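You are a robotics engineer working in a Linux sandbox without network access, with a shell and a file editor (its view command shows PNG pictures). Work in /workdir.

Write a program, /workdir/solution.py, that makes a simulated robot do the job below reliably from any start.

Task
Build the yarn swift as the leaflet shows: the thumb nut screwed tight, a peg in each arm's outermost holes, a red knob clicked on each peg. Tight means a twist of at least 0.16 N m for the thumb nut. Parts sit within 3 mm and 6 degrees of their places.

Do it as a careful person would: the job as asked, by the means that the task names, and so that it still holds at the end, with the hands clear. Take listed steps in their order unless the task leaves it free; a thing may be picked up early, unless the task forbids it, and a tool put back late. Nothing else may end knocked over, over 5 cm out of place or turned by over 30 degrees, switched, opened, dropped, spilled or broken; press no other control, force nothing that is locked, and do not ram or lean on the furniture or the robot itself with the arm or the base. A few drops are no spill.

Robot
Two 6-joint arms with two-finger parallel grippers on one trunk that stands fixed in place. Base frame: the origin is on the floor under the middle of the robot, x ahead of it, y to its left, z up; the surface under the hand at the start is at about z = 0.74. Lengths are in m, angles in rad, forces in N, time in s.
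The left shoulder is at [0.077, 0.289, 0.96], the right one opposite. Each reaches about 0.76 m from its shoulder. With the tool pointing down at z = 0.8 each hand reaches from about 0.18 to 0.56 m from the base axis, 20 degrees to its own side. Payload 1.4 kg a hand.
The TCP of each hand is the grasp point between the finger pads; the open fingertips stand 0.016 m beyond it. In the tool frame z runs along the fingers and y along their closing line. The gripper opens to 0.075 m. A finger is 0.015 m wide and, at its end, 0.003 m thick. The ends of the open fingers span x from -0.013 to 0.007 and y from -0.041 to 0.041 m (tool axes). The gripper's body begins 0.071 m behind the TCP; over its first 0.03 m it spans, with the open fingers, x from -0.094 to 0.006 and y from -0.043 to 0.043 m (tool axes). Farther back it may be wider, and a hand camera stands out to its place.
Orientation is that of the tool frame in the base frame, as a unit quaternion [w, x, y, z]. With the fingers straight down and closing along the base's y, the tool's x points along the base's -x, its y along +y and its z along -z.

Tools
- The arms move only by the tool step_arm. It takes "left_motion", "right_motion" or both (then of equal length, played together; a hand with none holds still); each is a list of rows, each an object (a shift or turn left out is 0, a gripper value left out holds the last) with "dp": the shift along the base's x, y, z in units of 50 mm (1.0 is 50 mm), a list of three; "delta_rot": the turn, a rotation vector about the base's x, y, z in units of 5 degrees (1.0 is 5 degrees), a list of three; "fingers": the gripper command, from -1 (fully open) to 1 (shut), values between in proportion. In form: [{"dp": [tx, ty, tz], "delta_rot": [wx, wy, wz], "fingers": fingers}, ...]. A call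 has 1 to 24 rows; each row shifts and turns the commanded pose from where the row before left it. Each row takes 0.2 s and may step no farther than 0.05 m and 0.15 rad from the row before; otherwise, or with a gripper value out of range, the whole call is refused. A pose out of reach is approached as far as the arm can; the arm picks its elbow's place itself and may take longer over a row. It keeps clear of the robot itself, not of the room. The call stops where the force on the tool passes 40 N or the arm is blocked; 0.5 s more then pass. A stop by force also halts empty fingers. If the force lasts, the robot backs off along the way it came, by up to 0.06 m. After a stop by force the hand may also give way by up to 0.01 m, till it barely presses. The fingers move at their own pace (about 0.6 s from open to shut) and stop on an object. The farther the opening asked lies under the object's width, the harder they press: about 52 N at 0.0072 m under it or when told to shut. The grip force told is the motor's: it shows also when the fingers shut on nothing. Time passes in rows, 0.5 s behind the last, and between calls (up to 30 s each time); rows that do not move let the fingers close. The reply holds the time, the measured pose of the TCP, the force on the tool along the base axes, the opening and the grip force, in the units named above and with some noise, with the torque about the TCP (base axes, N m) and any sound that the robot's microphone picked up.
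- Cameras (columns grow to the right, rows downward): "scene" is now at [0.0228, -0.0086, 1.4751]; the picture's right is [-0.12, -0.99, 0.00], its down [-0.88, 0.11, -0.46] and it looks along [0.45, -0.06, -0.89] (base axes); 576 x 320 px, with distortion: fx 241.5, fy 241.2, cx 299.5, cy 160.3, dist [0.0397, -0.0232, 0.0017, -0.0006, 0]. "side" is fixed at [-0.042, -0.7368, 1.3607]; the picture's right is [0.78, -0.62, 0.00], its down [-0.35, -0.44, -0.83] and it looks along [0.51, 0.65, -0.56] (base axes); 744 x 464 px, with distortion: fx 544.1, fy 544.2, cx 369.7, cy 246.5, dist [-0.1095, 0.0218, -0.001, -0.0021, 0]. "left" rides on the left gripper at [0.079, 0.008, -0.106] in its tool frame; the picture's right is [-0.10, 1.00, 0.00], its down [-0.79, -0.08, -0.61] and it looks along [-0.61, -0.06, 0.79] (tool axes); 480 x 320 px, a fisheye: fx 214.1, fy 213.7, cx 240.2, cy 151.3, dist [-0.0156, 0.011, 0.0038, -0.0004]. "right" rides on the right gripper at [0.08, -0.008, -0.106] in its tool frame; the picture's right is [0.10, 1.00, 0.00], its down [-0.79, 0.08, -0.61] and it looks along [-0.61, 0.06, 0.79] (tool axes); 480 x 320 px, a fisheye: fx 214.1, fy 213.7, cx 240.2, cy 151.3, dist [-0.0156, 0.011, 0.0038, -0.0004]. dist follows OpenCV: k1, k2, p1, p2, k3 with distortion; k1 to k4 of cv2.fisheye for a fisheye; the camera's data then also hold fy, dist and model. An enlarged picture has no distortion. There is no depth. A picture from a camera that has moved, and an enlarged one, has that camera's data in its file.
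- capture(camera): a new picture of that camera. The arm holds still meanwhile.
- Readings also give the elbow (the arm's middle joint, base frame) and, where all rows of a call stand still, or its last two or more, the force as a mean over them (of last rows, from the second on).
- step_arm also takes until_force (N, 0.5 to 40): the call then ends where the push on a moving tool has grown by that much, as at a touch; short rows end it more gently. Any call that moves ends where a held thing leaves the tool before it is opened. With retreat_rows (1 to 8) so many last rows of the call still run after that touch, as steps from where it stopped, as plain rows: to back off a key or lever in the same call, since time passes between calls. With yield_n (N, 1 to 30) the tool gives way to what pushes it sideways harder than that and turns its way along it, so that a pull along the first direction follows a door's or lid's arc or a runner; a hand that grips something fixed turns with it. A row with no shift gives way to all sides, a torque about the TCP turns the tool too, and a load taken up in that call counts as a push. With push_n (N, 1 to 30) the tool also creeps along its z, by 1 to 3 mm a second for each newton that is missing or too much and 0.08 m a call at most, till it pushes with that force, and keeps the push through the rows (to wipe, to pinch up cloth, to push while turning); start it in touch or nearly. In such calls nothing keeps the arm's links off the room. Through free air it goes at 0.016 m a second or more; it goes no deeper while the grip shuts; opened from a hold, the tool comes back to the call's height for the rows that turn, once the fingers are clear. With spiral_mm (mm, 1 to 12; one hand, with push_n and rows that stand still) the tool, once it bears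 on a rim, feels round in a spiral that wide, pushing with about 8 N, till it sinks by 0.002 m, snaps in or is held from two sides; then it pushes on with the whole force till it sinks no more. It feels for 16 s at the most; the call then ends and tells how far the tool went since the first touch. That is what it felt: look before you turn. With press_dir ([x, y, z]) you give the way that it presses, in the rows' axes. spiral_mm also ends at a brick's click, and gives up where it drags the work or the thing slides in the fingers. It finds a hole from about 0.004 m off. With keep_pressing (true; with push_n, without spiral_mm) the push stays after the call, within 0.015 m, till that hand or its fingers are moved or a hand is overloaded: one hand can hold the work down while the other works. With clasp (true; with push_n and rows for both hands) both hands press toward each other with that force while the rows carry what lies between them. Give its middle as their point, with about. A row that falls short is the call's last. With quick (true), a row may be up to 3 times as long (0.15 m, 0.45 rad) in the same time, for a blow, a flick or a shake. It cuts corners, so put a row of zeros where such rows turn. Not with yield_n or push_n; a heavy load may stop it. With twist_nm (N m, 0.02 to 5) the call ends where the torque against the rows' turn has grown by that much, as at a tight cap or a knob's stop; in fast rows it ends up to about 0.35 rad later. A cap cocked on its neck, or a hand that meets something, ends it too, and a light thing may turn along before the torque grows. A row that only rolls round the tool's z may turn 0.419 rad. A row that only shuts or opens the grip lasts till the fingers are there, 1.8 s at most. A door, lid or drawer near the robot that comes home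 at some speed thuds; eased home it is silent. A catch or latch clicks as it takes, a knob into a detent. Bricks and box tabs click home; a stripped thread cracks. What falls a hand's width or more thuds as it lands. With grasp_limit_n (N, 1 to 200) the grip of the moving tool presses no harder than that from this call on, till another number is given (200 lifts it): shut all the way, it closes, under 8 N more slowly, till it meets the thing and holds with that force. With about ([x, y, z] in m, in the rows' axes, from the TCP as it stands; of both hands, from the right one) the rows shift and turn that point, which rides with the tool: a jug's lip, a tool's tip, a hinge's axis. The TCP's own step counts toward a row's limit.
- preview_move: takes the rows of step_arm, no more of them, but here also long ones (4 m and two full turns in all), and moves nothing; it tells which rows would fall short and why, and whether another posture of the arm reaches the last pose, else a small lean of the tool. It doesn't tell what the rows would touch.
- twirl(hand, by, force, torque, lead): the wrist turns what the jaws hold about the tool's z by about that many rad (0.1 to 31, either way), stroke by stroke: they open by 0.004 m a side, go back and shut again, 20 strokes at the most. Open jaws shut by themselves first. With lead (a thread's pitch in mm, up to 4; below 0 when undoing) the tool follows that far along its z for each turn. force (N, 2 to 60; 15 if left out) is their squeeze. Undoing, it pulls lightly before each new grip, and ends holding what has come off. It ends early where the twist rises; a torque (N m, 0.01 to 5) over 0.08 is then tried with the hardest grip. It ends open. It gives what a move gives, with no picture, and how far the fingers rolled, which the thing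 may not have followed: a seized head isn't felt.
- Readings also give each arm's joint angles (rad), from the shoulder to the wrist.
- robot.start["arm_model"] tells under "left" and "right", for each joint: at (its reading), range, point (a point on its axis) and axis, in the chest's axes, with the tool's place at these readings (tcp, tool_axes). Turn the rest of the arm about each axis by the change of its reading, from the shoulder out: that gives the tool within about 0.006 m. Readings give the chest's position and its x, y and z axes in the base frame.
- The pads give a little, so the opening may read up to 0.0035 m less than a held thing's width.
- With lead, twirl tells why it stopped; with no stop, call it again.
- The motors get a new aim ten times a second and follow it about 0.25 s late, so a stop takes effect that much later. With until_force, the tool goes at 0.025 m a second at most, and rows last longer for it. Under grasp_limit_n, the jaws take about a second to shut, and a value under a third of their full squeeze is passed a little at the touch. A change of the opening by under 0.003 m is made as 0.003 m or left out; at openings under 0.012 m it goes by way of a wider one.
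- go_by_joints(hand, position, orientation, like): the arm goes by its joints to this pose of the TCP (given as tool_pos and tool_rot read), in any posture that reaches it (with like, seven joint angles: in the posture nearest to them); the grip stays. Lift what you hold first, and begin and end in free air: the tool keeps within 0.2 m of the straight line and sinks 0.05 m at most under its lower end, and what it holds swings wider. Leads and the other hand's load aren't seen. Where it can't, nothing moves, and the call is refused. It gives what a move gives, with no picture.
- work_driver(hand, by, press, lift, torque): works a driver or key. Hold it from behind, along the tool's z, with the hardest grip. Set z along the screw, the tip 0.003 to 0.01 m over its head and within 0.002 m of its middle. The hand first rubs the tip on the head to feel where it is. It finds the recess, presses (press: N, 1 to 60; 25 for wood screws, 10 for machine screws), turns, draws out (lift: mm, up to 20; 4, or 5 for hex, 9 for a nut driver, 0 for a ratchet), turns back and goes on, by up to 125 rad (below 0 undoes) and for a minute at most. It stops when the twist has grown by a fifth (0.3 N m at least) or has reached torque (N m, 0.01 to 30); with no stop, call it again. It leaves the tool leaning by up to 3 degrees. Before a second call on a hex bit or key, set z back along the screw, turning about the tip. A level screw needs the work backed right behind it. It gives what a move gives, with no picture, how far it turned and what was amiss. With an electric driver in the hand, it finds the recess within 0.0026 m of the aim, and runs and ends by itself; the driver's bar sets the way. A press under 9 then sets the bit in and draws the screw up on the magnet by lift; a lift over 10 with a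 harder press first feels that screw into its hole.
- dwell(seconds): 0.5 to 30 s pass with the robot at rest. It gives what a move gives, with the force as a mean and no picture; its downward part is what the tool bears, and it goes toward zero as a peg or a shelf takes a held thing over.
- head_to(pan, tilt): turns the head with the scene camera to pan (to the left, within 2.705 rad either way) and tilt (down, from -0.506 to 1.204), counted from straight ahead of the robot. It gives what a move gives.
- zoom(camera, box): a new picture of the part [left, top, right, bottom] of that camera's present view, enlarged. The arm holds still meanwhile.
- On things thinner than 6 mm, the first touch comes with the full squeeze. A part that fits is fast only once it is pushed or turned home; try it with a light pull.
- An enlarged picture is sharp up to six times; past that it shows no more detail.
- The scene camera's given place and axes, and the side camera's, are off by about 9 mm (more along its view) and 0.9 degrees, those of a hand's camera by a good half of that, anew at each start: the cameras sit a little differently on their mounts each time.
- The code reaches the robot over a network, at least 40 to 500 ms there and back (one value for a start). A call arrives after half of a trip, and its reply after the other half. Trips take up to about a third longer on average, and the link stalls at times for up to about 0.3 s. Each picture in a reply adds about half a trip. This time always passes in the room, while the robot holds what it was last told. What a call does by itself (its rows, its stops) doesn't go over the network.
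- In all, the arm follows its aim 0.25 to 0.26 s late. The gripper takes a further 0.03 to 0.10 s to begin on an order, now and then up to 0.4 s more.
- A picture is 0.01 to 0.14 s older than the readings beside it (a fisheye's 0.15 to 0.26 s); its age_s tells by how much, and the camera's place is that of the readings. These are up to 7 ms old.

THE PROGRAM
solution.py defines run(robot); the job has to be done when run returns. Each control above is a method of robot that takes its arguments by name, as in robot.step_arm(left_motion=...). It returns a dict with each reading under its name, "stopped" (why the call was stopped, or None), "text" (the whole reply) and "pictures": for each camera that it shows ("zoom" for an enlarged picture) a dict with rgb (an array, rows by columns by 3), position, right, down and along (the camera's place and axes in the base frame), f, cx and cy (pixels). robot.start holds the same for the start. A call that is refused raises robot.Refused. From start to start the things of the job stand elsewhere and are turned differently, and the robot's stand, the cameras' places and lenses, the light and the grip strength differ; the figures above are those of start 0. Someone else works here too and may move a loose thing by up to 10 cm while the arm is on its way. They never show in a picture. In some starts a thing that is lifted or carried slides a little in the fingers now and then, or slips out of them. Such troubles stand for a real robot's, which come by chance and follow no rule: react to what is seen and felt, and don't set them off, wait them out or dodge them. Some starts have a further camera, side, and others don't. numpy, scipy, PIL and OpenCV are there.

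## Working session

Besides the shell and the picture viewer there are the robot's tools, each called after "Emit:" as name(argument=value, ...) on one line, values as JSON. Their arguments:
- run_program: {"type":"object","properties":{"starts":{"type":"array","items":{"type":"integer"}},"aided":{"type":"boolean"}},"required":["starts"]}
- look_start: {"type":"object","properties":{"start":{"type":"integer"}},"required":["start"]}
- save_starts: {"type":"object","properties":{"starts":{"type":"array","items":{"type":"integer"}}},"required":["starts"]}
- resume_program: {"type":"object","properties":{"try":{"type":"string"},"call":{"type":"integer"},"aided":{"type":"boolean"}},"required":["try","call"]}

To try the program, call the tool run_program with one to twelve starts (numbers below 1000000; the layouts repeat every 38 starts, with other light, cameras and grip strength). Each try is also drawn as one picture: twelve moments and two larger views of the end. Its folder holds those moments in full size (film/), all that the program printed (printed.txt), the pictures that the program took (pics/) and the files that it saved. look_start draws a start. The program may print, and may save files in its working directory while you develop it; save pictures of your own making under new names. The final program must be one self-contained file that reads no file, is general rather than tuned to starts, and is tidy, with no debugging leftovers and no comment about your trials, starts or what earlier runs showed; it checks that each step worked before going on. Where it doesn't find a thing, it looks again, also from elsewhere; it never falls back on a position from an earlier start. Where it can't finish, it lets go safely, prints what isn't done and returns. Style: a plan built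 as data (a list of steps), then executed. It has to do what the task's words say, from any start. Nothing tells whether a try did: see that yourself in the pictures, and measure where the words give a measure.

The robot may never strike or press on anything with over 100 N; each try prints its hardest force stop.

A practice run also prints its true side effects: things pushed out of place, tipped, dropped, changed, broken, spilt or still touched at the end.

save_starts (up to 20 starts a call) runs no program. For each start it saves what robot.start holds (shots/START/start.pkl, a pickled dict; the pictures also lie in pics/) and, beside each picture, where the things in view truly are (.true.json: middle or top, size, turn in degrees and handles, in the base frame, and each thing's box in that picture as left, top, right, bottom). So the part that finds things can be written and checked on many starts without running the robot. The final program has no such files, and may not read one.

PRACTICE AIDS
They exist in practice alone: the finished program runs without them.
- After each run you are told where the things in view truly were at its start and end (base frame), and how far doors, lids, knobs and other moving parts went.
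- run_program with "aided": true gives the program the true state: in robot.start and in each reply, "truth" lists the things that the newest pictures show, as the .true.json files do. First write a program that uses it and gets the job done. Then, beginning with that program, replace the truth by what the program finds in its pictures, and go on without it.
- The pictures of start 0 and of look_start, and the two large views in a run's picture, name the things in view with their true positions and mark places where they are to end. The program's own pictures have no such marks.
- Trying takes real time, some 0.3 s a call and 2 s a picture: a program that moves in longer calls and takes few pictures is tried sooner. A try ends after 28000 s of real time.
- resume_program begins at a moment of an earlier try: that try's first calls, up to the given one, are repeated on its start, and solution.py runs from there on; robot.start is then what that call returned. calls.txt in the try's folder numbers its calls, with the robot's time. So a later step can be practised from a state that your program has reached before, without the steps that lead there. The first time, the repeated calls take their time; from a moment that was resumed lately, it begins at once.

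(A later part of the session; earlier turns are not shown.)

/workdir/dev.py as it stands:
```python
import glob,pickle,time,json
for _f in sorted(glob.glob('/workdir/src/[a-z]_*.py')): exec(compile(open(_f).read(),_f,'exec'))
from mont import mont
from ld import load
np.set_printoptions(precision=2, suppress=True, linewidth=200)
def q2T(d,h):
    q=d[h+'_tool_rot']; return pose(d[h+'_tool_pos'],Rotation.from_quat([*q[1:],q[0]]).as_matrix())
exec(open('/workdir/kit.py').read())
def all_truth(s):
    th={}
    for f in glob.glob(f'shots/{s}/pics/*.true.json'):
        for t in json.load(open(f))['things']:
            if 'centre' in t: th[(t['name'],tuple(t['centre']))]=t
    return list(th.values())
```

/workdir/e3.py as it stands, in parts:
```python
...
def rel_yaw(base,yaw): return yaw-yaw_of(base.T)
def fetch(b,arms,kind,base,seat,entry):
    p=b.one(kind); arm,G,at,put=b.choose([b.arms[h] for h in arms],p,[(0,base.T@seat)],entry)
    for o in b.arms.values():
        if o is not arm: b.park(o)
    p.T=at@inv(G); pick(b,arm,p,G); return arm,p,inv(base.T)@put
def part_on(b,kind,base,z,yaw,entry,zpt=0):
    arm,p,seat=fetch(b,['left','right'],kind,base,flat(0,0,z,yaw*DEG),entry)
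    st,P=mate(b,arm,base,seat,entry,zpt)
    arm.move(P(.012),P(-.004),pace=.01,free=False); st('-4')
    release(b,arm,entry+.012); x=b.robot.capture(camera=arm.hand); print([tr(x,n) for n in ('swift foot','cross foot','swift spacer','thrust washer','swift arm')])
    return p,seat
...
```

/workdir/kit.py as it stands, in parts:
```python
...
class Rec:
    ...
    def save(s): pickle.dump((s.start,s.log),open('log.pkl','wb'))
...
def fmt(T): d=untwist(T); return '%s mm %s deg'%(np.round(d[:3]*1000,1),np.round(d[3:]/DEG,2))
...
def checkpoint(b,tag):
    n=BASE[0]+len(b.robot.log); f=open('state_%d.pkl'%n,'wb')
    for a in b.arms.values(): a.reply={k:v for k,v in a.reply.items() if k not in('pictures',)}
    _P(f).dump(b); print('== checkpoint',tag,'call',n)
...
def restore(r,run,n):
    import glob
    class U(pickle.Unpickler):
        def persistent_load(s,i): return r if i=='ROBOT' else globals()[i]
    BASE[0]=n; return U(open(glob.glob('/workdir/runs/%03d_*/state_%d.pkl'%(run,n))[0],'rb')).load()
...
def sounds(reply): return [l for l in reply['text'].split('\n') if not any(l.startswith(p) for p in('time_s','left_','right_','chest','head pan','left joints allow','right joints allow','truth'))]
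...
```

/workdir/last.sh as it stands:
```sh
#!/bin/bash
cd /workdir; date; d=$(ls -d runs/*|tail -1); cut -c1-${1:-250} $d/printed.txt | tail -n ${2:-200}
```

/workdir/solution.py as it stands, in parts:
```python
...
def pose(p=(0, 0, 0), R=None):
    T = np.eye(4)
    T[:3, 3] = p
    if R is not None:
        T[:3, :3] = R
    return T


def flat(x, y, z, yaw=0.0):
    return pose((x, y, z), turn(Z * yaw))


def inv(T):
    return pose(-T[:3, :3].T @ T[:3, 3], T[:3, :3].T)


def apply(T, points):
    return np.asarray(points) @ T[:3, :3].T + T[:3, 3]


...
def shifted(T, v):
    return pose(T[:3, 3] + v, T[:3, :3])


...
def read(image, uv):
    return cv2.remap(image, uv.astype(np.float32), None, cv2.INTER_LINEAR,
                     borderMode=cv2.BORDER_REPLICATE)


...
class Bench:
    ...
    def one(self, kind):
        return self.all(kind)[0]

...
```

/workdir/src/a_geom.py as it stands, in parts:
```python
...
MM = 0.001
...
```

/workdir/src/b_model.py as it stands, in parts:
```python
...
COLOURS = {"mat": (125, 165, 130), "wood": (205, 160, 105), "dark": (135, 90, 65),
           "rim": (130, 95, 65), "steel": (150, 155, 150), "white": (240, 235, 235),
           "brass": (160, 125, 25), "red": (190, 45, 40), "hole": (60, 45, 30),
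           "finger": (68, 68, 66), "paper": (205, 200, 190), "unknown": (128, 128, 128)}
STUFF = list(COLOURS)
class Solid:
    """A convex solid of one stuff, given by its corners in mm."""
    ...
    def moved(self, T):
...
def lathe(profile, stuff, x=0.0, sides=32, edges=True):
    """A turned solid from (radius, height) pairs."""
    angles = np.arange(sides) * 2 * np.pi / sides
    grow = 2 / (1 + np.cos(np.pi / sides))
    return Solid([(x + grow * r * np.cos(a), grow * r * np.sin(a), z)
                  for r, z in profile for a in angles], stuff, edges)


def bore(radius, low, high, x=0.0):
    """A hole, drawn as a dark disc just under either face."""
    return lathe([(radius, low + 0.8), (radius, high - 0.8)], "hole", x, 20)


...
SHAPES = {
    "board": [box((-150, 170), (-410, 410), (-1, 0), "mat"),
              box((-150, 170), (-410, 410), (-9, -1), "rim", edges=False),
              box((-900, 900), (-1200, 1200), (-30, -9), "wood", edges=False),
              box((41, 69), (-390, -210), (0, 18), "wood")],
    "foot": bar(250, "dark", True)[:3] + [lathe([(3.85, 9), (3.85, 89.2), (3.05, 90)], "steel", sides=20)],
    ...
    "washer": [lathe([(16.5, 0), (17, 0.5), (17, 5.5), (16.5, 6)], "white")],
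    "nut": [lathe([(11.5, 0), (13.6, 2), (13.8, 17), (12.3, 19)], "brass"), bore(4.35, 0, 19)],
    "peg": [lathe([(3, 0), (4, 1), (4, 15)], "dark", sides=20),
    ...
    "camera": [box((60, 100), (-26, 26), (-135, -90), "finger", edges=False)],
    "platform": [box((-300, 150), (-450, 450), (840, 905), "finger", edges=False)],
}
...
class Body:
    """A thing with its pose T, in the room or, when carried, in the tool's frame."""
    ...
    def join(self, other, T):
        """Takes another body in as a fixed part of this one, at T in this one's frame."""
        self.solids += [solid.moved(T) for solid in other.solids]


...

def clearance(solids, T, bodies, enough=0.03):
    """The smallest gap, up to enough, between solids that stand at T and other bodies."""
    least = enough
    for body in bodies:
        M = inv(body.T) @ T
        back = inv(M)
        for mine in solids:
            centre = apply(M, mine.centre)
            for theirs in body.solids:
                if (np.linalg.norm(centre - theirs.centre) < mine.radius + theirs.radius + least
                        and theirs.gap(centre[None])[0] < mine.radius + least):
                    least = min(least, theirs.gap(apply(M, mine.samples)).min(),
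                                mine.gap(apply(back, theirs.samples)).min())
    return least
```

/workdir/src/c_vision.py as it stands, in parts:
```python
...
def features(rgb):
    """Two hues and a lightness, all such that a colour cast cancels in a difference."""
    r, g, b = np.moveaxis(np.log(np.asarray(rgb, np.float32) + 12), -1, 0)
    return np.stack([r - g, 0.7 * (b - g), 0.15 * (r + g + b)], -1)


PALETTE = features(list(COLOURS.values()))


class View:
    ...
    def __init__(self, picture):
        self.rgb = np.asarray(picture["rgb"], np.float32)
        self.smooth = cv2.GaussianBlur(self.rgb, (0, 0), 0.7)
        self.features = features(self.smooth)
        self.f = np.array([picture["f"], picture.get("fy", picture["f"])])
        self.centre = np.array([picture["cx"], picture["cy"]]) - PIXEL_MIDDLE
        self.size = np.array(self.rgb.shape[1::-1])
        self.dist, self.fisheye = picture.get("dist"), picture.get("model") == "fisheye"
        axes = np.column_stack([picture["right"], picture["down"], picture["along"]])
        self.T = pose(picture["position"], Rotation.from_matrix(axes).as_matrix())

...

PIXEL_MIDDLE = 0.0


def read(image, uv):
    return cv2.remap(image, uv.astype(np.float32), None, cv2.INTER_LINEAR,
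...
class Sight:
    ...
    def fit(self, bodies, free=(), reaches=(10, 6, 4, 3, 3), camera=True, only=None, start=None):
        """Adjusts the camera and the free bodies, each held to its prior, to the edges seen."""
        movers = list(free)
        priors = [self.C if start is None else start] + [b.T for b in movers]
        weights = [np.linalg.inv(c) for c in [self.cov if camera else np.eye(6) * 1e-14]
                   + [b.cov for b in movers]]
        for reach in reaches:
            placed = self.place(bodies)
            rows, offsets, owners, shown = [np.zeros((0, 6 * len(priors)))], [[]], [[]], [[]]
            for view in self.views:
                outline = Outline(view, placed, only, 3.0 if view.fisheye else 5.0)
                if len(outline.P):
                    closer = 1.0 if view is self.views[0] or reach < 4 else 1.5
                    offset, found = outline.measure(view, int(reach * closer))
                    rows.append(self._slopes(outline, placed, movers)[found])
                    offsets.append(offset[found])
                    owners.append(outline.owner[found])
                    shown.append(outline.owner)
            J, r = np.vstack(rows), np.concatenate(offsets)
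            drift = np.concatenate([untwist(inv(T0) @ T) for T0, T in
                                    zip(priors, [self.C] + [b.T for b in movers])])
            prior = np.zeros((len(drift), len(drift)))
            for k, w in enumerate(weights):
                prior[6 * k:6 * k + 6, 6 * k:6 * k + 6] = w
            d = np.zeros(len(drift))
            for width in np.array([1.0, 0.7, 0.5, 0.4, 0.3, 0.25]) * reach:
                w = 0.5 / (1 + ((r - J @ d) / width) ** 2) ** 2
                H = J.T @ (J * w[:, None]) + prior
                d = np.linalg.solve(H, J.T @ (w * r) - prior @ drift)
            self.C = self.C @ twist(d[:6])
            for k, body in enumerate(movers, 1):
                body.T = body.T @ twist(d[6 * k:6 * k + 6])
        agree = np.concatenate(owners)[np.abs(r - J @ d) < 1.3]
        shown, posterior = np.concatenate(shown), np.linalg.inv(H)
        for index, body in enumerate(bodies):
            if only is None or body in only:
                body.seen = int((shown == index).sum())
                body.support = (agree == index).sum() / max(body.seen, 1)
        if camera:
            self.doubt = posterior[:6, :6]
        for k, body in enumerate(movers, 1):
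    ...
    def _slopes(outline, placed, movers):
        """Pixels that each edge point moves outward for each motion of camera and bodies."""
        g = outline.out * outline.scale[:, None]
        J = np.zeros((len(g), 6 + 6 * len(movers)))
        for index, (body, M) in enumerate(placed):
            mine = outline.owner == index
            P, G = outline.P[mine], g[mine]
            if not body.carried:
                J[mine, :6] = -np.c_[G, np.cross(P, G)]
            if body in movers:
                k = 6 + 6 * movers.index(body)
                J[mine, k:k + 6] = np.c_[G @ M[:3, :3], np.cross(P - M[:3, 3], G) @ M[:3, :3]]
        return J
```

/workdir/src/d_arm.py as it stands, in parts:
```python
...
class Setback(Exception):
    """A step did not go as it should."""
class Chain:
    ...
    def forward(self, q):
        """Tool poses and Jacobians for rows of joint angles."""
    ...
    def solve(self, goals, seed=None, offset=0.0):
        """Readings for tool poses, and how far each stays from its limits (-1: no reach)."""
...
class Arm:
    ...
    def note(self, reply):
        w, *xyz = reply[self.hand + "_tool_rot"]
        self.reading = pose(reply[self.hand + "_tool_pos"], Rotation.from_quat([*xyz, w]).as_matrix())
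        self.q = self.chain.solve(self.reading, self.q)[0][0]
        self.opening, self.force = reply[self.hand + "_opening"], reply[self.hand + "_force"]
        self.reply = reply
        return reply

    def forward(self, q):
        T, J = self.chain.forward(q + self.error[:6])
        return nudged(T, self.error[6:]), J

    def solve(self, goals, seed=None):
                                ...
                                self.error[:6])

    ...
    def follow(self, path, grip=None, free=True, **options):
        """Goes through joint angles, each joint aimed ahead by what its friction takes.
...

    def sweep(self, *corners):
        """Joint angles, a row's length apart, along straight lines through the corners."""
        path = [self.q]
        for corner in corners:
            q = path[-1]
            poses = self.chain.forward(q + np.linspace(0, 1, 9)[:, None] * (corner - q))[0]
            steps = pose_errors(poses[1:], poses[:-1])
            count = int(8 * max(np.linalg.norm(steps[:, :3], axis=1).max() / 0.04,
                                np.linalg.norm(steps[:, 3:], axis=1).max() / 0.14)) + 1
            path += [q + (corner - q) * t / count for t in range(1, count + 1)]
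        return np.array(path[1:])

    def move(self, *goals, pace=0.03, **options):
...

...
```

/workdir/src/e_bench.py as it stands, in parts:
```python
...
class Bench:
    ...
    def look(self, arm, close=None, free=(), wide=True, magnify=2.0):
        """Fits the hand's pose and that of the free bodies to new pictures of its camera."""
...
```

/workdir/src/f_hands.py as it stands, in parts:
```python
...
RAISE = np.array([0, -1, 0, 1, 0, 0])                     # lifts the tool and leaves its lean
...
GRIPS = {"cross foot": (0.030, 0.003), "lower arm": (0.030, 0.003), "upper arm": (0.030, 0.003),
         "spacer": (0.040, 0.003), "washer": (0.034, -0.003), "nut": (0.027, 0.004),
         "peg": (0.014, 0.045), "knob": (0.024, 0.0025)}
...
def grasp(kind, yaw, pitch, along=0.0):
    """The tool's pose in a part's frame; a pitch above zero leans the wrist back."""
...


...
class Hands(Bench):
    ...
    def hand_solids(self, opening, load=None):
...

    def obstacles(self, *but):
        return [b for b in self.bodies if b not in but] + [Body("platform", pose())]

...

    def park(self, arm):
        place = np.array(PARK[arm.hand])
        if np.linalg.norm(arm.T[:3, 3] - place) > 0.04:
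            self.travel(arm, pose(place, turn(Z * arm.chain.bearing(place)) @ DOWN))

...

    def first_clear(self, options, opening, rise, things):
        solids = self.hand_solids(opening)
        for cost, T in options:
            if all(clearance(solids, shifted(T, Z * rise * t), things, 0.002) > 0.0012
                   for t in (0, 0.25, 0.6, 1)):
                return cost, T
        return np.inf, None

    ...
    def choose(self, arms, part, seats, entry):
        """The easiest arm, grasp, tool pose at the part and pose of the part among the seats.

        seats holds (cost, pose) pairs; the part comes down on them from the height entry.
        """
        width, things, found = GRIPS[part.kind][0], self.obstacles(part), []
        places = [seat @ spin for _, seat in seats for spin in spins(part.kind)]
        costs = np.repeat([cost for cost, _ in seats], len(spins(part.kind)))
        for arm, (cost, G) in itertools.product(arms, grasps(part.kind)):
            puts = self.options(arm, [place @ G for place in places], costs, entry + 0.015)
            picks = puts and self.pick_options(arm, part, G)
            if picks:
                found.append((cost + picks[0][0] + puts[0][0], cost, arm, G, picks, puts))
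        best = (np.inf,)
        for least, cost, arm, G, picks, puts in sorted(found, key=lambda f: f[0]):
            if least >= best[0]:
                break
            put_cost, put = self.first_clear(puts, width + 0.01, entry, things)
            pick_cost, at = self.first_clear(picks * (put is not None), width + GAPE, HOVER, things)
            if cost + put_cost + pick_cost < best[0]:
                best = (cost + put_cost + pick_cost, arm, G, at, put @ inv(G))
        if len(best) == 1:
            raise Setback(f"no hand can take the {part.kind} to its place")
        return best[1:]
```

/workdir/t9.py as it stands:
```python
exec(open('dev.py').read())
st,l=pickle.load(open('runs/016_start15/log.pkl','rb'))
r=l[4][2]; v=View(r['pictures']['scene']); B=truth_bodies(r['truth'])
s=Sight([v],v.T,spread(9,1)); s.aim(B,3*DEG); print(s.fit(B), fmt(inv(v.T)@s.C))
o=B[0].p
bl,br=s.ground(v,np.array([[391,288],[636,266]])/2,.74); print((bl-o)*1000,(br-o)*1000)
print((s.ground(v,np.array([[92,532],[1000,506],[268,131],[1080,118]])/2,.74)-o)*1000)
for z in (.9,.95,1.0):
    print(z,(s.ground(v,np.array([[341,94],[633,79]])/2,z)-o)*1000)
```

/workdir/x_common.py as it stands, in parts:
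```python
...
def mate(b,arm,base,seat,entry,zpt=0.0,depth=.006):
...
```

View /workdir/tmp/m.png

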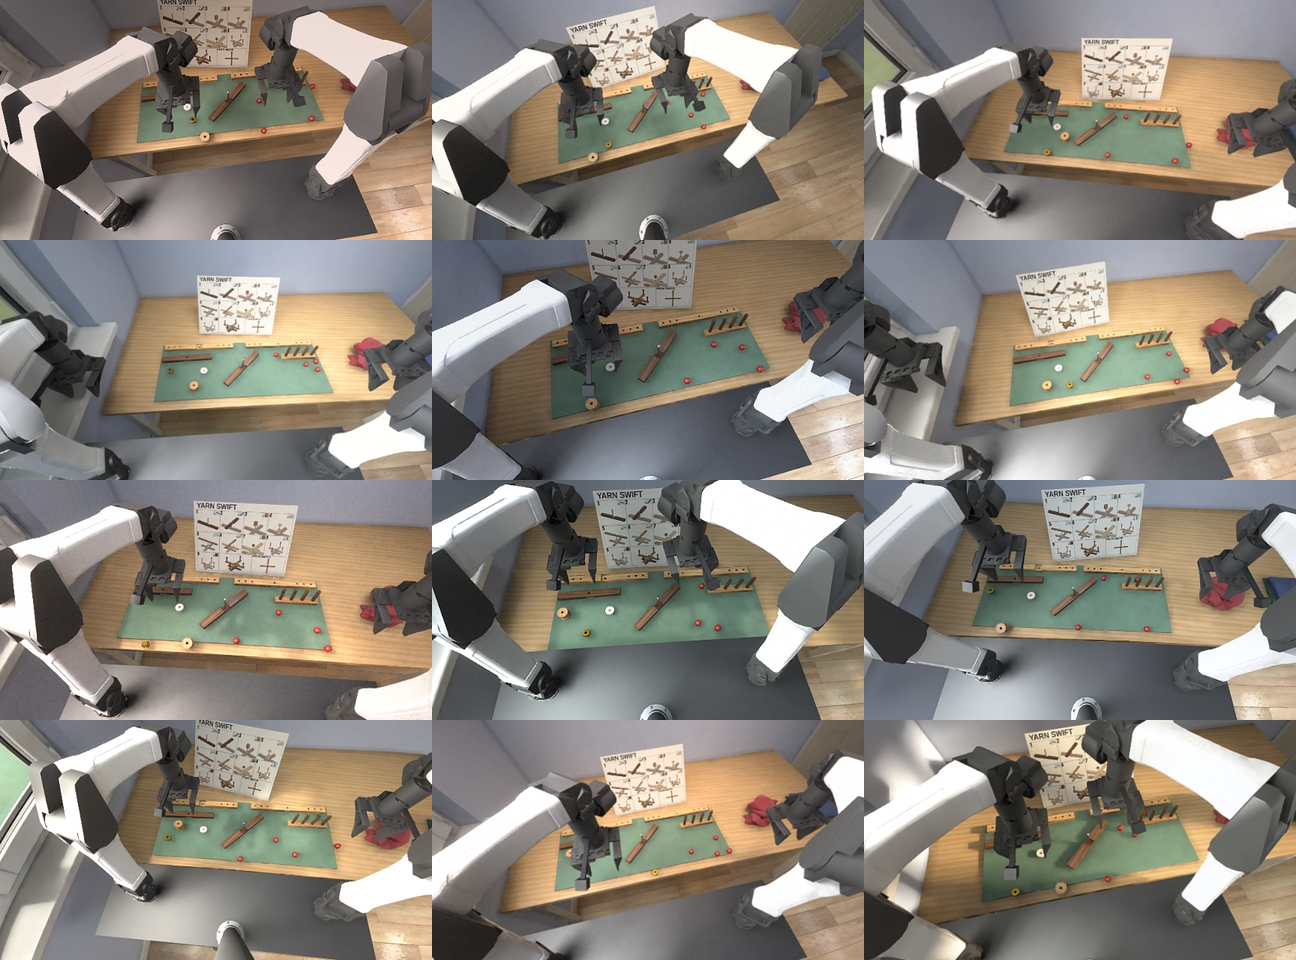

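```bash
cd /workdir && sed -i 's/r=l\[4\]\[2\]/r=l[3][2]/' t9.py && python3 t9.py
```

```text
0.708 [-3.4  0.9  5. ] mm [-0.46  0.18 -0.73] deg
[191.87 303.37  -9.  ] [ 225.71 -116.14   -9.  ]
[[ -183.81   617.51    -9.  ]
 [ -197.64  -571.7     -9.  ]
 [  604.58   620.91    -9.  ]
 [  599.09 -1107.96    -9.  ]]
0.9 [[ 492.84  386.08  151.  ]
 [ 526.19 -122.92  151.  ]]
0.95 [[ 419.67  350.88  201.  ]
 [ 450.14 -114.05  201.  ]]
1.0 [[ 346.51  315.68  251.  ]
 [ 374.09 -105.19  251.  ]]
```

```bash
cd /workdir && python3 - <<'E'
import re
p='src/b_model.py'; s=open(p).read()
s=s[:s.index('def clearance(')]+'''class Room:
    """The solids of some bodies, to measure gaps from."""

    def __init__(self, bodies):
        self.solids = [solid.moved(body.T) for body in bodies for solid in body.solids
                       if solid.stuff != STUFF.index("hole")]
        self.centres = np.array([solid.centre for solid in self.solids])
        self.radii = np.array([solid.radius for solid in self.solids])

    def gap(self, solids, T, enough=0.03):
        """The smallest gap, up to enough, between the room and solids that stand at T."""
        least, back = enough, inv(T)
        for mine in solids:
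            centre = apply(T, mine.centre)
            apart = np.linalg.norm(self.centres - centre, axis=1) - self.radii - mine.radius
            for k in np.flatnonzero(apart < least):
                theirs = self.solids[k]
                if theirs.gap(centre[None])[0] < mine.radius + least:
                    least = min(least, theirs.gap(apply(T, mine.samples)).min(),
                                mine.gap(apply(back, theirs.samples)).min())
        return least
'''
s=s.replace('''    "platform":''','''    "leaflet": [Solid([(x, y, z) for x, z in ((178, -9), (328, 251), (380, -9)) for y in (-450, 450)],
                      "paper", edges=False)],
    "platform":''')
open(p,'w').write(s)
p='src/f_hands.py'; s=open(p).read()
a=s.index('    def obstacles'); b=s.index('    def park')
s=s[:a]+'''    def room(self, arm, *but, hands=True):
        """What an arm has to keep off."""
        things = [b for b in self.bodies if b not in but]
        things += [Body("platform", pose()), Body("leaflet", self.one("board").T)]
        for other in self.arms.values():
            if hands and other is not arm:
                things.append(Body("gripper", other.T))
                things[-1].solids = self.hand_solids(other.opening, other.load)
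        return Room(things)

    def travel(self, arm, goal, grip=None):
        """Goes to a tool pose by a way that is lifted just enough to clear everything."""
        q, margin = arm.solve(goal)
        if margin[0] < 0:
            raise Setback(f"the {arm.hand} hand does not reach that far")
        solids, room = self.hand_solids(max(arm.opening, grip or 0), arm.load), self.room(arm)
        ends = np.array([arm.q, q[0]])
        poses, J = arm.forward(ends)
        heights, rates = poses[:, 2, 3], J[:, 2] @ RAISE
        allowed = np.array([room.gap(solids, T) - 0.002 for T in poses])
        best = (-np.inf,)
        for level in np.arange(heights.min(), heights.max() + 0.2, 0.02):
            high = ends + np.outer(np.maximum(level - heights, 0) / rates, RAISE)
            if (high < arm.chain.low).any() or (high > arm.chain.high).any():
                continue
            corners = [c for c, end in zip(high, ends) if np.abs(c - end).max() > 1e-3] + [ends[1]]
            short = 0.0
            for T in arm.forward(arm.sweep(*corners, pace=0.015))[0]:
                away = np.linalg.norm(poses[:, :3, 3] - T[:3, 3], axis=1)
                need = min(0.018, *(allowed + 0.2 * np.maximum(away - 0.03, 0)))
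                short = min(short, room.gap(solids, T, need) - need)
                if short <= best[0]:
                    break
            best = max(best, (short, corners), key=lambda way: way[0])
            if short == 0:
                break
        if best[0] < -0.008:
            raise Setback(f"the {arm.hand} hand finds no clear way")
        arm.follow(arm.sweep(*best[1]), grip)

'''+s[b:]
s=s.replace('''    def first_clear(self, options, opening, rise, things):''','''    def first_clear(self, options, opening, rise, room):''')
s=s.replace("clearance(solids, shifted(T, Z * rise * t), things, 0.002)","room.gap(solids, shifted(T, Z * rise * t), 0.002)")
s=s.replace("width, things, found = GRIPS[part.kind][0], self.obstacles(part), []","width, room, found = GRIPS[part.kind][0], self.room(None, part, hands=False), []").replace("entry, things)","entry, room)").replace("HOVER, things)","HOVER, room)")
open(p,'w').write(s)
p='src/d_arm.py'; s=open(p).read()
s=s.replace("def sweep(self, *corners):","def sweep(self, *corners, pace=0.04):").replace('''            count = int(8 * max(np.linalg.norm(steps[:, :3], axis=1).max() / 0.04,
                                np.linalg.norm(steps[:, 3:], axis=1).max() / 0.14)) + 1''','''            count = int(8 * max(np.linalg.norm(steps[:, :3], axis=1).max(),
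                                0.29 * np.linalg.norm(steps[:, 3:], axis=1).max()) / pace) + 1''')
open(p,'w').write(s)
E
sed -i '/^def best_yaw/,/raise Setback(.no yaw.)/d' x_common.py
python3 - <<'E'
s=open('/workdir/e3.py').read()
open('/workdir/x_common.py','a').write(s[s.index('def fetch'):s.index('def run')])
E
cat > e4.py <<'E'
exec(open('/workdir/x_common.py').read())
def run(robot):
    r=Rec(robot); b=restore(r,16,90); L,R=b.arms['left'],b.arms['right']; foot=b.one('foot')
    try:
        p,_=part_on(b,'lower arm',foot,.058,90,.032); b.bodies.append(p); checkpoint(b,'lower')
        p.join(*part_on(b,'upper arm',p,0,90,.023,.009)); checkpoint(b,'upper')
        arm,nut,seat=fetch(b,['left'],'nut',foot,flat(0,0,.090),.014); checkpoint(b,'nut held')
    finally: r.save()
E
cat > mk.py <<'E'
"""python3 mk.py [exp.py] -> solution.py = src/* (+ devkit + experiment)"""
import sys,glob
s=''.join(open(f).read() for f in sorted(glob.glob('/workdir/src/[a-z]_*.py')))
if len(sys.argv)>1: s+='\n\n'+open('/workdir/kit.py').read()+'\n\n'+open(sys.argv[1]).read().replace("exec(open('/workdir/x_common.py').read())",open('/workdir/x_common.py').read())
open('/workdir/solution.py','w').write(s)
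compile(s,'solution.py','exec')
E
python3 mk.py e4.py; grep -n "clearance\|obstacles" src/*.py x_common.py kit.py
```

```text
(no output)
```

Emit:
resume_program(try="016_start15", call=90, aided=true)

```text
start 15: the program ran to its end; ended at 234 s after 76 calls; force stops 0; side effects: sw nut is still touched; picture: runs/017_start15/film.png
truly, at the start (base frame, m): cross foot middle [0.455, 0.295, 0.758], turned -88.0 degrees; swift spacer middle [0.236, 0.201, 0.766], turned 20.0 degrees; thrust washer middle [0.375, 0.21, 0.76], turned -90.0 degrees; swift arm middle [0.525, 0.235, 0.758], turned -90.0 degrees; swift arm middle [0.525, -0.195, 0.758], turned -90.0 degrees; swift peg middle [0.44, -0.212, 0.796], turned -90.0 degrees; swift peg middle [0.44, -0.257, 0.796], turned -90.0 degrees; swift peg middle [0.44, -0.302, 0.796], turned -90.0 degrees; swift peg middle [0.44, -0.347, 0.796], turned -90.0 degrees; thumb nut middle [0.254, 0.266, 0.758], turned 10.0 degrees; peg knob middle [0.479, -0.308, 0.759], turned -159.0 degrees; peg knob middle [0.442, -0.151, 0.759], turned 90.0 degrees; peg knob middle [0.243, 0.061, 0.759], turned 115.0 degrees; peg knob middle [0.327, -0.133, 0.759], turned -34.0 degrees; swift foot middle [0.385, 0.02, 0.794], turned -45.0 degrees; swift project board middle [0.395, 0.02, 0.753], turned -90.0 degrees
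truly, at the end (base frame, m): cross foot middle [0.386, 0.022, 0.758], turned -135.0 degrees; swift spacer middle [0.386, 0.022, 0.784], turned 0.0 degrees; thrust washer middle [0.386, 0.022, 0.804], turned -121.0 degrees; swift arm middle [0.385, 0.022, 0.816], turned -135.0 degrees; swift arm middle [0.386, 0.022, 0.816], turned -45.0 degrees; swift peg middle [0.44, -0.212, 0.796], turned -90.0 degrees; swift peg middle [0.44, -0.257, 0.796], turned -90.0 degrees; swift peg middle [0.44, -0.302, 0.796], turned -90.0 degrees; swift peg middle [0.44, -0.347, 0.796], turned -90.0 degrees; thumb nut middle [0.25, 0.267, 0.786], turned 10.0 degrees; peg knob middle [0.479, -0.308, 0.759], turned -159.0 degrees; peg knob middle [0.442, -0.151, 0.759], turned 90.0 degrees; peg knob middle [0.243, 0.061, 0.759], turned 115.0 degrees; peg knob middle [0.327, -0.133, 0.759], turned -34.0 degrees; swift foot middle [0.386, 0.023, 0.794], turned -45.0 degrees; swift project board middle [0.395, 0.02, 0.753], turned -90.0 degrees
 0.2 -0.1 -0.1] 0.70/343 | foot [-0.2 -0.1 -0.  -0.   0.   0. ] 0.92/265
  err [ 0.84  0.74  0.92 -0.8  -1.32  0.35] -> [ 0.78 -1.63  0.36 -1.31 -1.3   0.  ] 2.6 6
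 o4 hand [ 0.3 -0.4  0.  -0.1 -0.1 -0.1] | lower arm [-0.   0.   0.   0.2  0.  -0. ] 0.69/343 | foot [ 0. -0. -0. -0.  0.  0.] 0.91/266
  err [ 0.41 -1.18  0.31 -1.06 -0.97  0.1 ] -> [ 0.53 -0.06  0.05 -0.96 -0.93  0.35] 1.0 5
entered? part rel seat [ 0.1 -0.7 29.7] mm [-1.56  0.07 -0.38] deg [-2.1, 1.3, 1.8] []
-4 part rel seat [-0.3 -0.4 -0.9] mm [ 0.12 -0.06  0.01] deg [-0.3, -1.0, 3.6] []
 released [] []
[[(array([386.,  23., 794.]), -45.0, 0)], [(array([386.,  22., 758.]), -135.0, 180)], [(array([386.,  23., 784.]), 0.0, 0)], [(array([386.,  23., 804.]), -121.0, 0)], [(array([386.,  23., 816.]), -135.0, 0), (array([ 525., -195.,  758.]), -90.0, 180)]]
== checkpoint lower call 127
 o5 hand [-0.2  3.   2.1 -0.2 -0.3  0.2] | upper arm [-0.4 -1.5 -0.   0.   0.  -0.1] 0.49/224
 pick upper arm [ 0.53  1.78 -3.01  0.03 -0.43  0.26] -> [-0.14 -1.01 -0.87 -0.11  0.23  0.02] 1
 grip 0.0297 0.0297 55.1 []
 o6 hand [-0.4 -0.1 -2.8  0.5  0.3  0.1] | upper arm [ 1.6 -0.7 -0.3 -0.1  0.2  0.1] 0.67/245 | lower arm [-0.9 -0.5  0.  -0.   0.   0.1] 0.70/366
  err [  2.2   -4.16 -16.36  -0.89  -0.34  -0.51] -> [ 0.38  1.48  2.02  0.03 -1.13  0.24] 1.7 6
 o7 hand [ 0.4 -0.6 -1.3 -0.1 -0.1 -0.1] | upper arm [-0.1 -0.1  0.1 -0.   0.1  0.1] 0.64/220 | lower arm [-0.  -0.1  0.1  0.   0.   0. ] 0.74/373
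  err [-0.2   2.17  3.18  0.15 -0.99  0.24] -> [-0.33  0.46  0.11 -0.27 -0.82 -0.37] 0.8 4
 o8 hand [ 0.7 -0.1  0.7  0.1 -0.  -0.1] | upper arm [ 0.  -0.  -0.1 -0.1 -0.   0. ] 0.63/232 | lower arm [ 0.2  0.   0.  -0.   0.  -0. ] 0.77/373
  err [-1.05  0.49 -0.5  -0.37 -0.78 -0.31] -> [-0.34  0.35 -0.39 -0.23 -0.71 -0.2 ] 0.7 1
entered? part rel seat [-1.8  1.9 17.4] mm [ 1.14 -0.67  0.13] deg [-1.1, -3.0, -0.1] []
-4 part rel seat [-1.4  1.3  0.6] mm [-0.08  0.47  0.01] deg [0.7, 2.0, 4.3] []
 released [] []
[[(array([386.,  23., 794.]), -45.0, 0)], [(array([386.,  22., 758.]), -135.0, 180)], [(array([386.,  22., 784.]), 0.0, 0)], [(array([386.,  22., 804.]), -121.0, 0)], [(array([385.,  22., 816.]), -135.0, 0), (array([386.,  22., 816.]), -45.0, 180)]]
== checkpoint upper call 158
 o9 hand [ 0.1  1.7 -0.7 -0.5 -0.1  0.4] | nut [ 0.8 -0.3 -0.  -0.  -0.  -0.1] 0.58/117
 pick nut [ 4.98 -2.91 -1.7  -0.31 -1.02 -0.39] -> [-0.12  0.03  0.93  0.02  0.1  -0.04] 1
 grip 0.0266 0.0266 55.4 []
== checkpoint nut held call 166
```

```bash
cd /workdir && cat > e4.py <<'E'
exec(open('/workdir/x_common.py').read())
def tru(b,arm,names=('thumb nut','swift foot','swift arm')):
    x=b.robot.capture(camera=arm.hand); return [[(np.round(np.array(t['centre'])*1000,1).tolist(),t['yaw'],t['tilt']) for t in x['truth'] if t['name']==n] for n in names]
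def run(robot):
    r=Rec(robot); b=restore(r,17,158); L,R=b.arms['left'],b.arms['right']; foot=b.one('foot')
    globals()['grasps']=lambda kind:[(0,grasp(kind,0,0))]
    try:
        arm,nut,seat=fetch(b,['left'],'nut',foot,flat(0,0,.090),.004)
        st,P=mate(b,arm,foot,seat,.004,depth=.003); checkpoint(b,'nut on')
        print(tru(b,arm)); print(arm.reply['text'][:1500])
        for k in range(4):
            x=arm.note(r.twirl(hand='left',by=6.28,lead=1.25,torque=.05)); print(sounds(x),arm.opening,fmt(arm.T),x['time_s']); print(tru(b,arm))
    finally: r.save()
E
python3 mk.py e4.py
```

```text
(no output)
```

Emit:
resume_program(try="017_start15", call=158, aided=true)

```text
start 15: the program ran to its end; ended at 329 s after 32 calls; force stops 0; side effects: sw arm is still touched; picture: runs/018_start15/film.png
truly, at the start (base frame, m): cross foot middle [0.455, 0.295, 0.758], turned -88.0 degrees; swift spacer middle [0.236, 0.201, 0.766], turned 20.0 degrees; thrust washer middle [0.375, 0.21, 0.76], turned -90.0 degrees; swift arm middle [0.525, 0.235, 0.758], turned -90.0 degrees; swift arm middle [0.525, -0.195, 0.758], turned -90.0 degrees; swift peg middle [0.44, -0.212, 0.796], turned -90.0 degrees; swift peg middle [0.44, -0.257, 0.796], turned -90.0 degrees; swift peg middle [0.44, -0.302, 0.796], turned -90.0 degrees; swift peg middle [0.44, -0.347, 0.796], turned -90.0 degrees; thumb nut middle [0.254, 0.266, 0.758], turned 10.0 degrees; peg knob middle [0.479, -0.308, 0.759], turned -159.0 degrees; peg knob middle [0.442, -0.151, 0.759], turned 90.0 degrees; peg knob middle [0.243, 0.061, 0.759], turned 115.0 degrees; peg knob middle [0.327, -0.133, 0.759], turned -34.0 degrees; swift foot middle [0.385, 0.02, 0.794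], turned -45.0 degrees; swift project board middle [0.395, 0.02, 0.753], turned -90.0 degrees
truly, at the end (base frame, m): cross foot middle [0.385, 0.023, 0.758], turned -135.0 degrees; swift spacer middle [0.385, 0.023, 0.784], turned 0.0 degrees; thrust washer middle [0.384, 0.023, 0.804], turned -121.0 degrees; swift arm middle [0.384, 0.023, 0.816], turned -135.0 degrees; swift arm middle [0.384, 0.023, 0.816], turned -46.0 degrees; swift peg middle [0.44, -0.212, 0.796], turned -90.0 degrees; swift peg middle [0.44, -0.257, 0.796], turned -90.0 degrees; swift peg middle [0.44, -0.302, 0.796], turned -90.0 degrees; swift peg middle [0.44, -0.347, 0.796], turned -90.0 degrees; thumb nut middle [0.572, 0.165, 0.749], turned 148.0 degrees; peg knob middle [0.479, -0.308, 0.759], turned -159.0 degrees; peg knob middle [0.442, -0.151, 0.759], turned 90.0 degrees; peg knob middle [0.243, 0.061, 0.759], turned 115.0 degrees; peg knob middle [0.327, -0.133, 0.759], turned -34.0 degrees; swift foot middle [0.384, 0.023, 0.794], turned -45.0 degrees; swift project board middle [0.395, 0.02, 0.753], turned -90.0 degrees
0.  -0.4 -0.1 -0.1 -0. ] 0.49/134 | foot [ 0.  -0.   0.   0.   0.  -0.1] 0.84/209
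  err [-0.47  0.2   1.55  0.25  0.47 -0.18] -> [-0.43 -0.2   0.41  0.08  0.41  0.56] 0.8 2
entered? part rel seat [0.3 0.9 5.3] mm [ 0.61 -0.63 -0.41] deg [-2.4, 2.5, 0.5] []
== checkpoint nut on call 181
[[([386.0, 25.0, 858.0], -30.0, 2)], [([386.0, 23.0, 794.0], -45.0, 0)], [([385.0, 22.0, 816.0], -135.0, 0), ([386.0, 22.0, 816.0], -45.0, 180)]]
time_s: 249.5
left_tool_pos: [0.3784, 0.0228, 0.8658]
left_tool_rot: [0.01, 0.569, 0.822, -0.017]
left_force: [-2.4, 2.5, 0.5]
left_mean force: [-2.62, 2.59, 0.03]
left_torque: [0.02, 0.03, 0.04]
left_opening: 0.0271
left_gripper_force: 54.8
left_joint angles: [0.75, 0.784, 0.0, 1.183, 1.15, 1.539, -0.461]
left_elbow: [0.2109, 0.1591, 1.1472]
right_tool_pos: [0.2573, -0.4204, 0.9996]
right_tool_rot: [0.013, 0.282, 0.959, 0.005]
right_force: [2.2, -1.9, 2.3]
right_mean force: [2.7, -1.34, 1.02]
right_torque: [-0.03, -0.03, 0.07]
right_opening: 0.0414
right_gripper_force: 0.0
right_joint angles: [-0.562, -0.005, 0.0, 1.751, 1.377, 1.553, 0.009]
right_elbow: [0.076, -0.3101, 1.2241]
left joints allow a turn about the tool's z of: [1.571, -2.618]
chest position: [-0.0, 0.0002, 0.9601]
chest axes: [[1.0, 0.0, 0.0], [0.0, 1.0, 0.0], [0.0, 0.0, 1.0]]
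head pan, tilt: [-0.049, 0.998]
['fingers rolled: 1.047', 'strokes: 1', 'stopped: the grip shut on nothing'] 0.0167 [400.7  14.7 861.1] mm [-161.39  -78.5    -3.37] deg 269.7
[[([403.0, 14.0, 839.0], -115.0, 67)], [([384.0, 24.0, 794.0], -45.0, 0)], [([384.0, 23.0, 816.0], -135.0, 0), ([384.0, 24.0, 816.0], -46.0, 179)]]
['fingers rolled: 0.209', 'strokes: 3', 'stopped: the arm has no room for the strokes'] 0.0167 [413.1   8.  860.8] mm [-174.68  -37.17   -3.62] deg 293.9
[[([408.0, 3.0, 838.0], -142.0, 65)], [([384.0, 24.0, 794.0], -45.0, 0)], [([384.0, 24.0, 816.0], -136.0, 0), ([384.0, 23.0, 816.0], -46.0, 177)]]
['fingers rolled: 0.017', 'strokes: 1', 'stopped: the grip shut on nothing'] 0.0 [412.6   4.8 841.2] mm [-177.04  -22.01   -4.76] deg 326.4
[[([572.0, 165.0, 749.0], 148.0, 180)], [([384.0, 23.0, 794.0], -45.0, 0)], [([384.0, 23.0, 816.0], -135.0, 0), ([384.0, 23.0, 816.0], -46.0, 180)]]
['fingers rolled: 0.0', 'strokes: 0', 'stopped: the jaws are shut, and hold nothing'] 0.0 [412.6   4.8 841.1] mm [-176.92  -21.99   -4.94] deg 328.8
[[([572.0, 165.0, 749.0], 148.0, 180)], [([384.0, 23.0, 794.0], -45.0, 0)], [([384.0, 23.0, 816.0], -135.0, 0), ([384.0, 23.0, 816.0], -46.0, 179)]]
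```

```bash
cd /workdir && ./last.sh 420 | grep -v "^left_\|^right_\|^chest"
```

```text
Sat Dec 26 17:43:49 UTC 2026
 o1 hand [ 0.9  0.1 -1.  -0.1  0.1  0.5] | nut [ 0.9 -0.6 -0.   0.  -0.  -0.1] 0.66/115
 pick nut [ 1.61 -1.66 -4.64 -0.1  -0.06  0.18] -> [ 0.42 -0.68  0.43 -0.22 -0.01 -0.07] 1
 grip 0.0271 0.0271 55.3 []
 o2 hand [-0.2  3.   2.2  0.1 -0.2 -0.2] | nut [ 1.7  0.1 -2.  -0.1 -1.2  0. ] 0.49/142 | foot [-0.9  1.8  0.   0.  -0.   0. ] 0.82/220
  err [  6.1   -1.34 -18.46   0.77  -0.2    0.57] -> [ 0.19  0.24  1.74 -0.11  0.14  0.78] 0.9 2
 o3 hand [-0.5 -0.  -1.8  0.1  0.4  0.1] | nut [ 1.   0.1 -1.1 -0.  -0.5 -0. ] 0.52/133 | foot [-0.  -0.1  0.   0.  -0.   0.1] 0.85/220
  err [ 0.43  1.11  4.64  0.35 -0.17  0.8 ] -> [ 0.67  0.19  1.75 -0.04  0.3  -0.01] 0.8 3
 o4 hand [ 1.   0.3  0.6 -0.1 -0.2  0.1] | nut [ 0.3 -0.  -0.4 -0.1 -0.1 -0. ] 0.49/134 | foot [ 0.  -0.   0.   0.   0.  -0.1] 0.84/209
  err [-0.47  0.2   1.55  0.25  0.47 -0.18] -> [-0.43 -0.2   0.41  0.08  0.41  0.56] 0.8 2
entered? part rel seat [0.3 0.9 5.3] mm [ 0.61 -0.63 -0.41] deg [-2.4, 2.5, 0.5] []
== checkpoint nut on call 181
[[([386.0, 25.0, 858.0], -30.0, 2)], [([386.0, 23.0, 794.0], -45.0, 0)], [([385.0, 22.0, 816.0], -135.0, 0), ([386.0, 22.0, 816.0], -45.0, 180)]]
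time_s: 249.5
left joints allow a turn about the tool's z of: [1.571, -2.618]
head pan, tilt: [-0.049, 0.998]
['fingers rolled: 1.047', 'strokes: 1', 'stopped: the grip shut on nothing'] 0.0167 [400.7  14.7 861.1] mm [-161.39  -78.5    -3.37] deg 269.7
[[([403.0, 14.0, 839.0], -115.0, 67)], [([384.0, 24.0, 794.0], -45.0, 0)], [([384.0, 23.0, 816.0], -135.0, 0), ([384.0, 24.0, 816.0], -46.0, 179)]]
['fingers rolled: 0.209', 'strokes: 3', 'stopped: the arm has no room for the strokes'] 0.0167 [413.1   8.  860.8] mm [-174.68  -37.17   -3.62] deg 293.9
[[([408.0, 3.0, 838.0], -142.0, 65)], [([384.0, 24.0, 794.0], -45.0, 0)], [([384.0, 24.0, 816.0], -136.0, 0), ([384.0, 23.0, 816.0], -46.0, 177)]]
['fingers rolled: 0.017', 'strokes: 1', 'stopped: the grip shut on nothing'] 0.0 [412.6   4.8 841.2] mm [-177.04  -22.01   -4.76] deg 326.4
[[([572.0, 165.0, 749.0], 148.0, 180)], [([384.0, 23.0, 794.0], -45.0, 0)], [([384.0, 23.0, 816.0], -135.0, 0), ([384.0, 23.0, 816.0], -46.0, 180)]]
['fingers rolled: 0.0', 'strokes: 0', 'stopped: the jaws are shut, and hold nothing'] 0.0 [412.6   4.8 841.1] mm [-176.92  -21.99   -4.94] deg 328.8
[[([572.0, 165.0, 749.0], 148.0, 180)], [([384.0, 23.0, 794.0], -45.0, 0)], [([384.0, 23.0, 816.0], -135.0, 0), ([384.0, 23.0, 816.0], -46.0, 179)]]
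```

```bash
cd /workdir && python3 - <<'E'
from PIL import Image
import glob
f=sorted(glob.glob('runs/018*/o0[14]*.png'))
a=Image.open(f[0]).crop((480+140,140,480+340,340)).resize((600,600),Image.BICUBIC); b=Image.open(f[1]).crop((480+120,120,480+360,360)).resize((600,600),Image.BICUBIC)
M=Image.new('RGB',(1200,600)); M.paste(a,(0,0)); M.paste(b,(600,0)); M.save('tmp/m.png')
E
```

```text
(no output)
```

View /workdir/tmp/m.png

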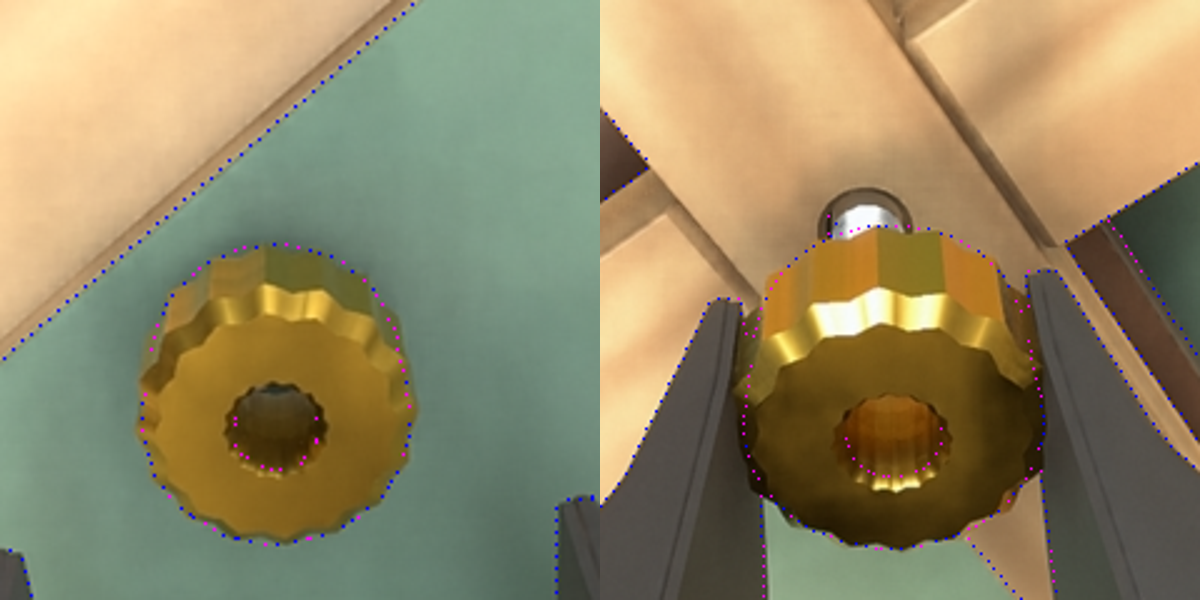

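```bash
cd /workdir && python3 - <<'E'
p='src/c_vision.py'; s=open(p).read()
old=s[s.index('        movers = list(free)'):s.index('        agree = np.concatenate(owners)')]
new=old.replace("np.zeros((0, 6 * len(priors)))","np.zeros((0, 6 + 7 * len(movers)))")
new=new.replace('''zip(priors, [self.C] + [b.T for b in movers])])
            prior = np.zeros((len(drift), len(drift)))
''','''zip(priors, [self.C] + [b.T for b in movers])]
                                   + [np.zeros(len(movers))])
            prior = np.eye(len(drift)) / SWELL ** 2
''')
s=s.replace(old,new)
s=s.replace("J = np.zeros((len(g), 6 + 6 * len(movers)))","J = np.zeros((len(g), 6 + 7 * len(movers)))")
s=s.replace('''np.cross(P - M[:3, 3], G) @ M[:3, :3]]
''','''np.cross(P - M[:3, 3], G) @ M[:3, :3]]
                J[mine, movers.index(body) - len(movers)] = outline.scale[mine]
''')
s=s.replace("PIXEL_MIDDLE = 0.0\n\n\n","").replace(" - PIXEL_MIDDLE","")
s=s.replace("PALETTE = features(list(COLOURS.values()))\n","PALETTE = features(list(COLOURS.values()))\nSWELL = 0.25 * MM                                         # how much an outline may be off its model all round\n")
s=s.replace('''for each motion of camera and bodies."""''','''for each motion of camera and bodies,
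        and for each body's swelling."""''')
open(p,'w').write(s)
p='src/b_model.py'; s=open(p).read()
s=s.replace('''lathe([(11.5, 0), (13.6, 2), (13.8, 17), (12.3, 19)], "brass"), bore(4.35, 0, 19)]''','''lathe([(11.6, 0), (13.5, 2), (13.5, 17), (11.6, 19)], "brass"), bore(4.8, 0, 19)]''')
open(p,'w').write(s)
E
cat > e4.py <<'E'
exec(open('/workdir/x_common.py').read())
def tru(b,arm,names=('thumb nut','swift foot','swift arm')):
    x=b.robot.capture(camera=arm.hand); return ' '.join(str([(*np.round(np.array(t['centre'])*1000).astype(int).tolist(),int(t['yaw']),t['tilt']) for t in x['truth'] if t['name']==n]) for n in names)
def run(robot):
    r=Rec(robot); b=restore(r,17,158); L,R=b.arms['left'],b.arms['right']; foot=b.one('foot')
    b.one('nut').solids=SHAPES['nut']
    globals()['grasps']=lambda kind:[(0,grasp(kind,0,0))]
    try:
        arm,nut,seat=fetch(b,['left'],'nut',foot,flat(0,0,.090),.004)
        st,P=mate(b,arm,foot,seat,.004,depth=.003); print(tru(b,arm))
        arm.move(P(-.008),free=False); st('-8'); b.look(arm,apply(arm.T@nut.T,[0,0,0]),[nut,foot]); st('seen'); print(tru(b,arm)); checkpoint(b,'nut on')
        for k in range(3):
            x=arm.note(r.twirl(hand='left',by=6.28,lead=1.25,torque=.05)); print(sounds(x),arm.opening,fmt(arm.T),x['time_s']); print(tru(b,arm))
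            if 'stopped' in ' '.join(sounds(x)): break
    finally: r.save()
E
python3 mk.py e4.py
```

```text
(no output)
```

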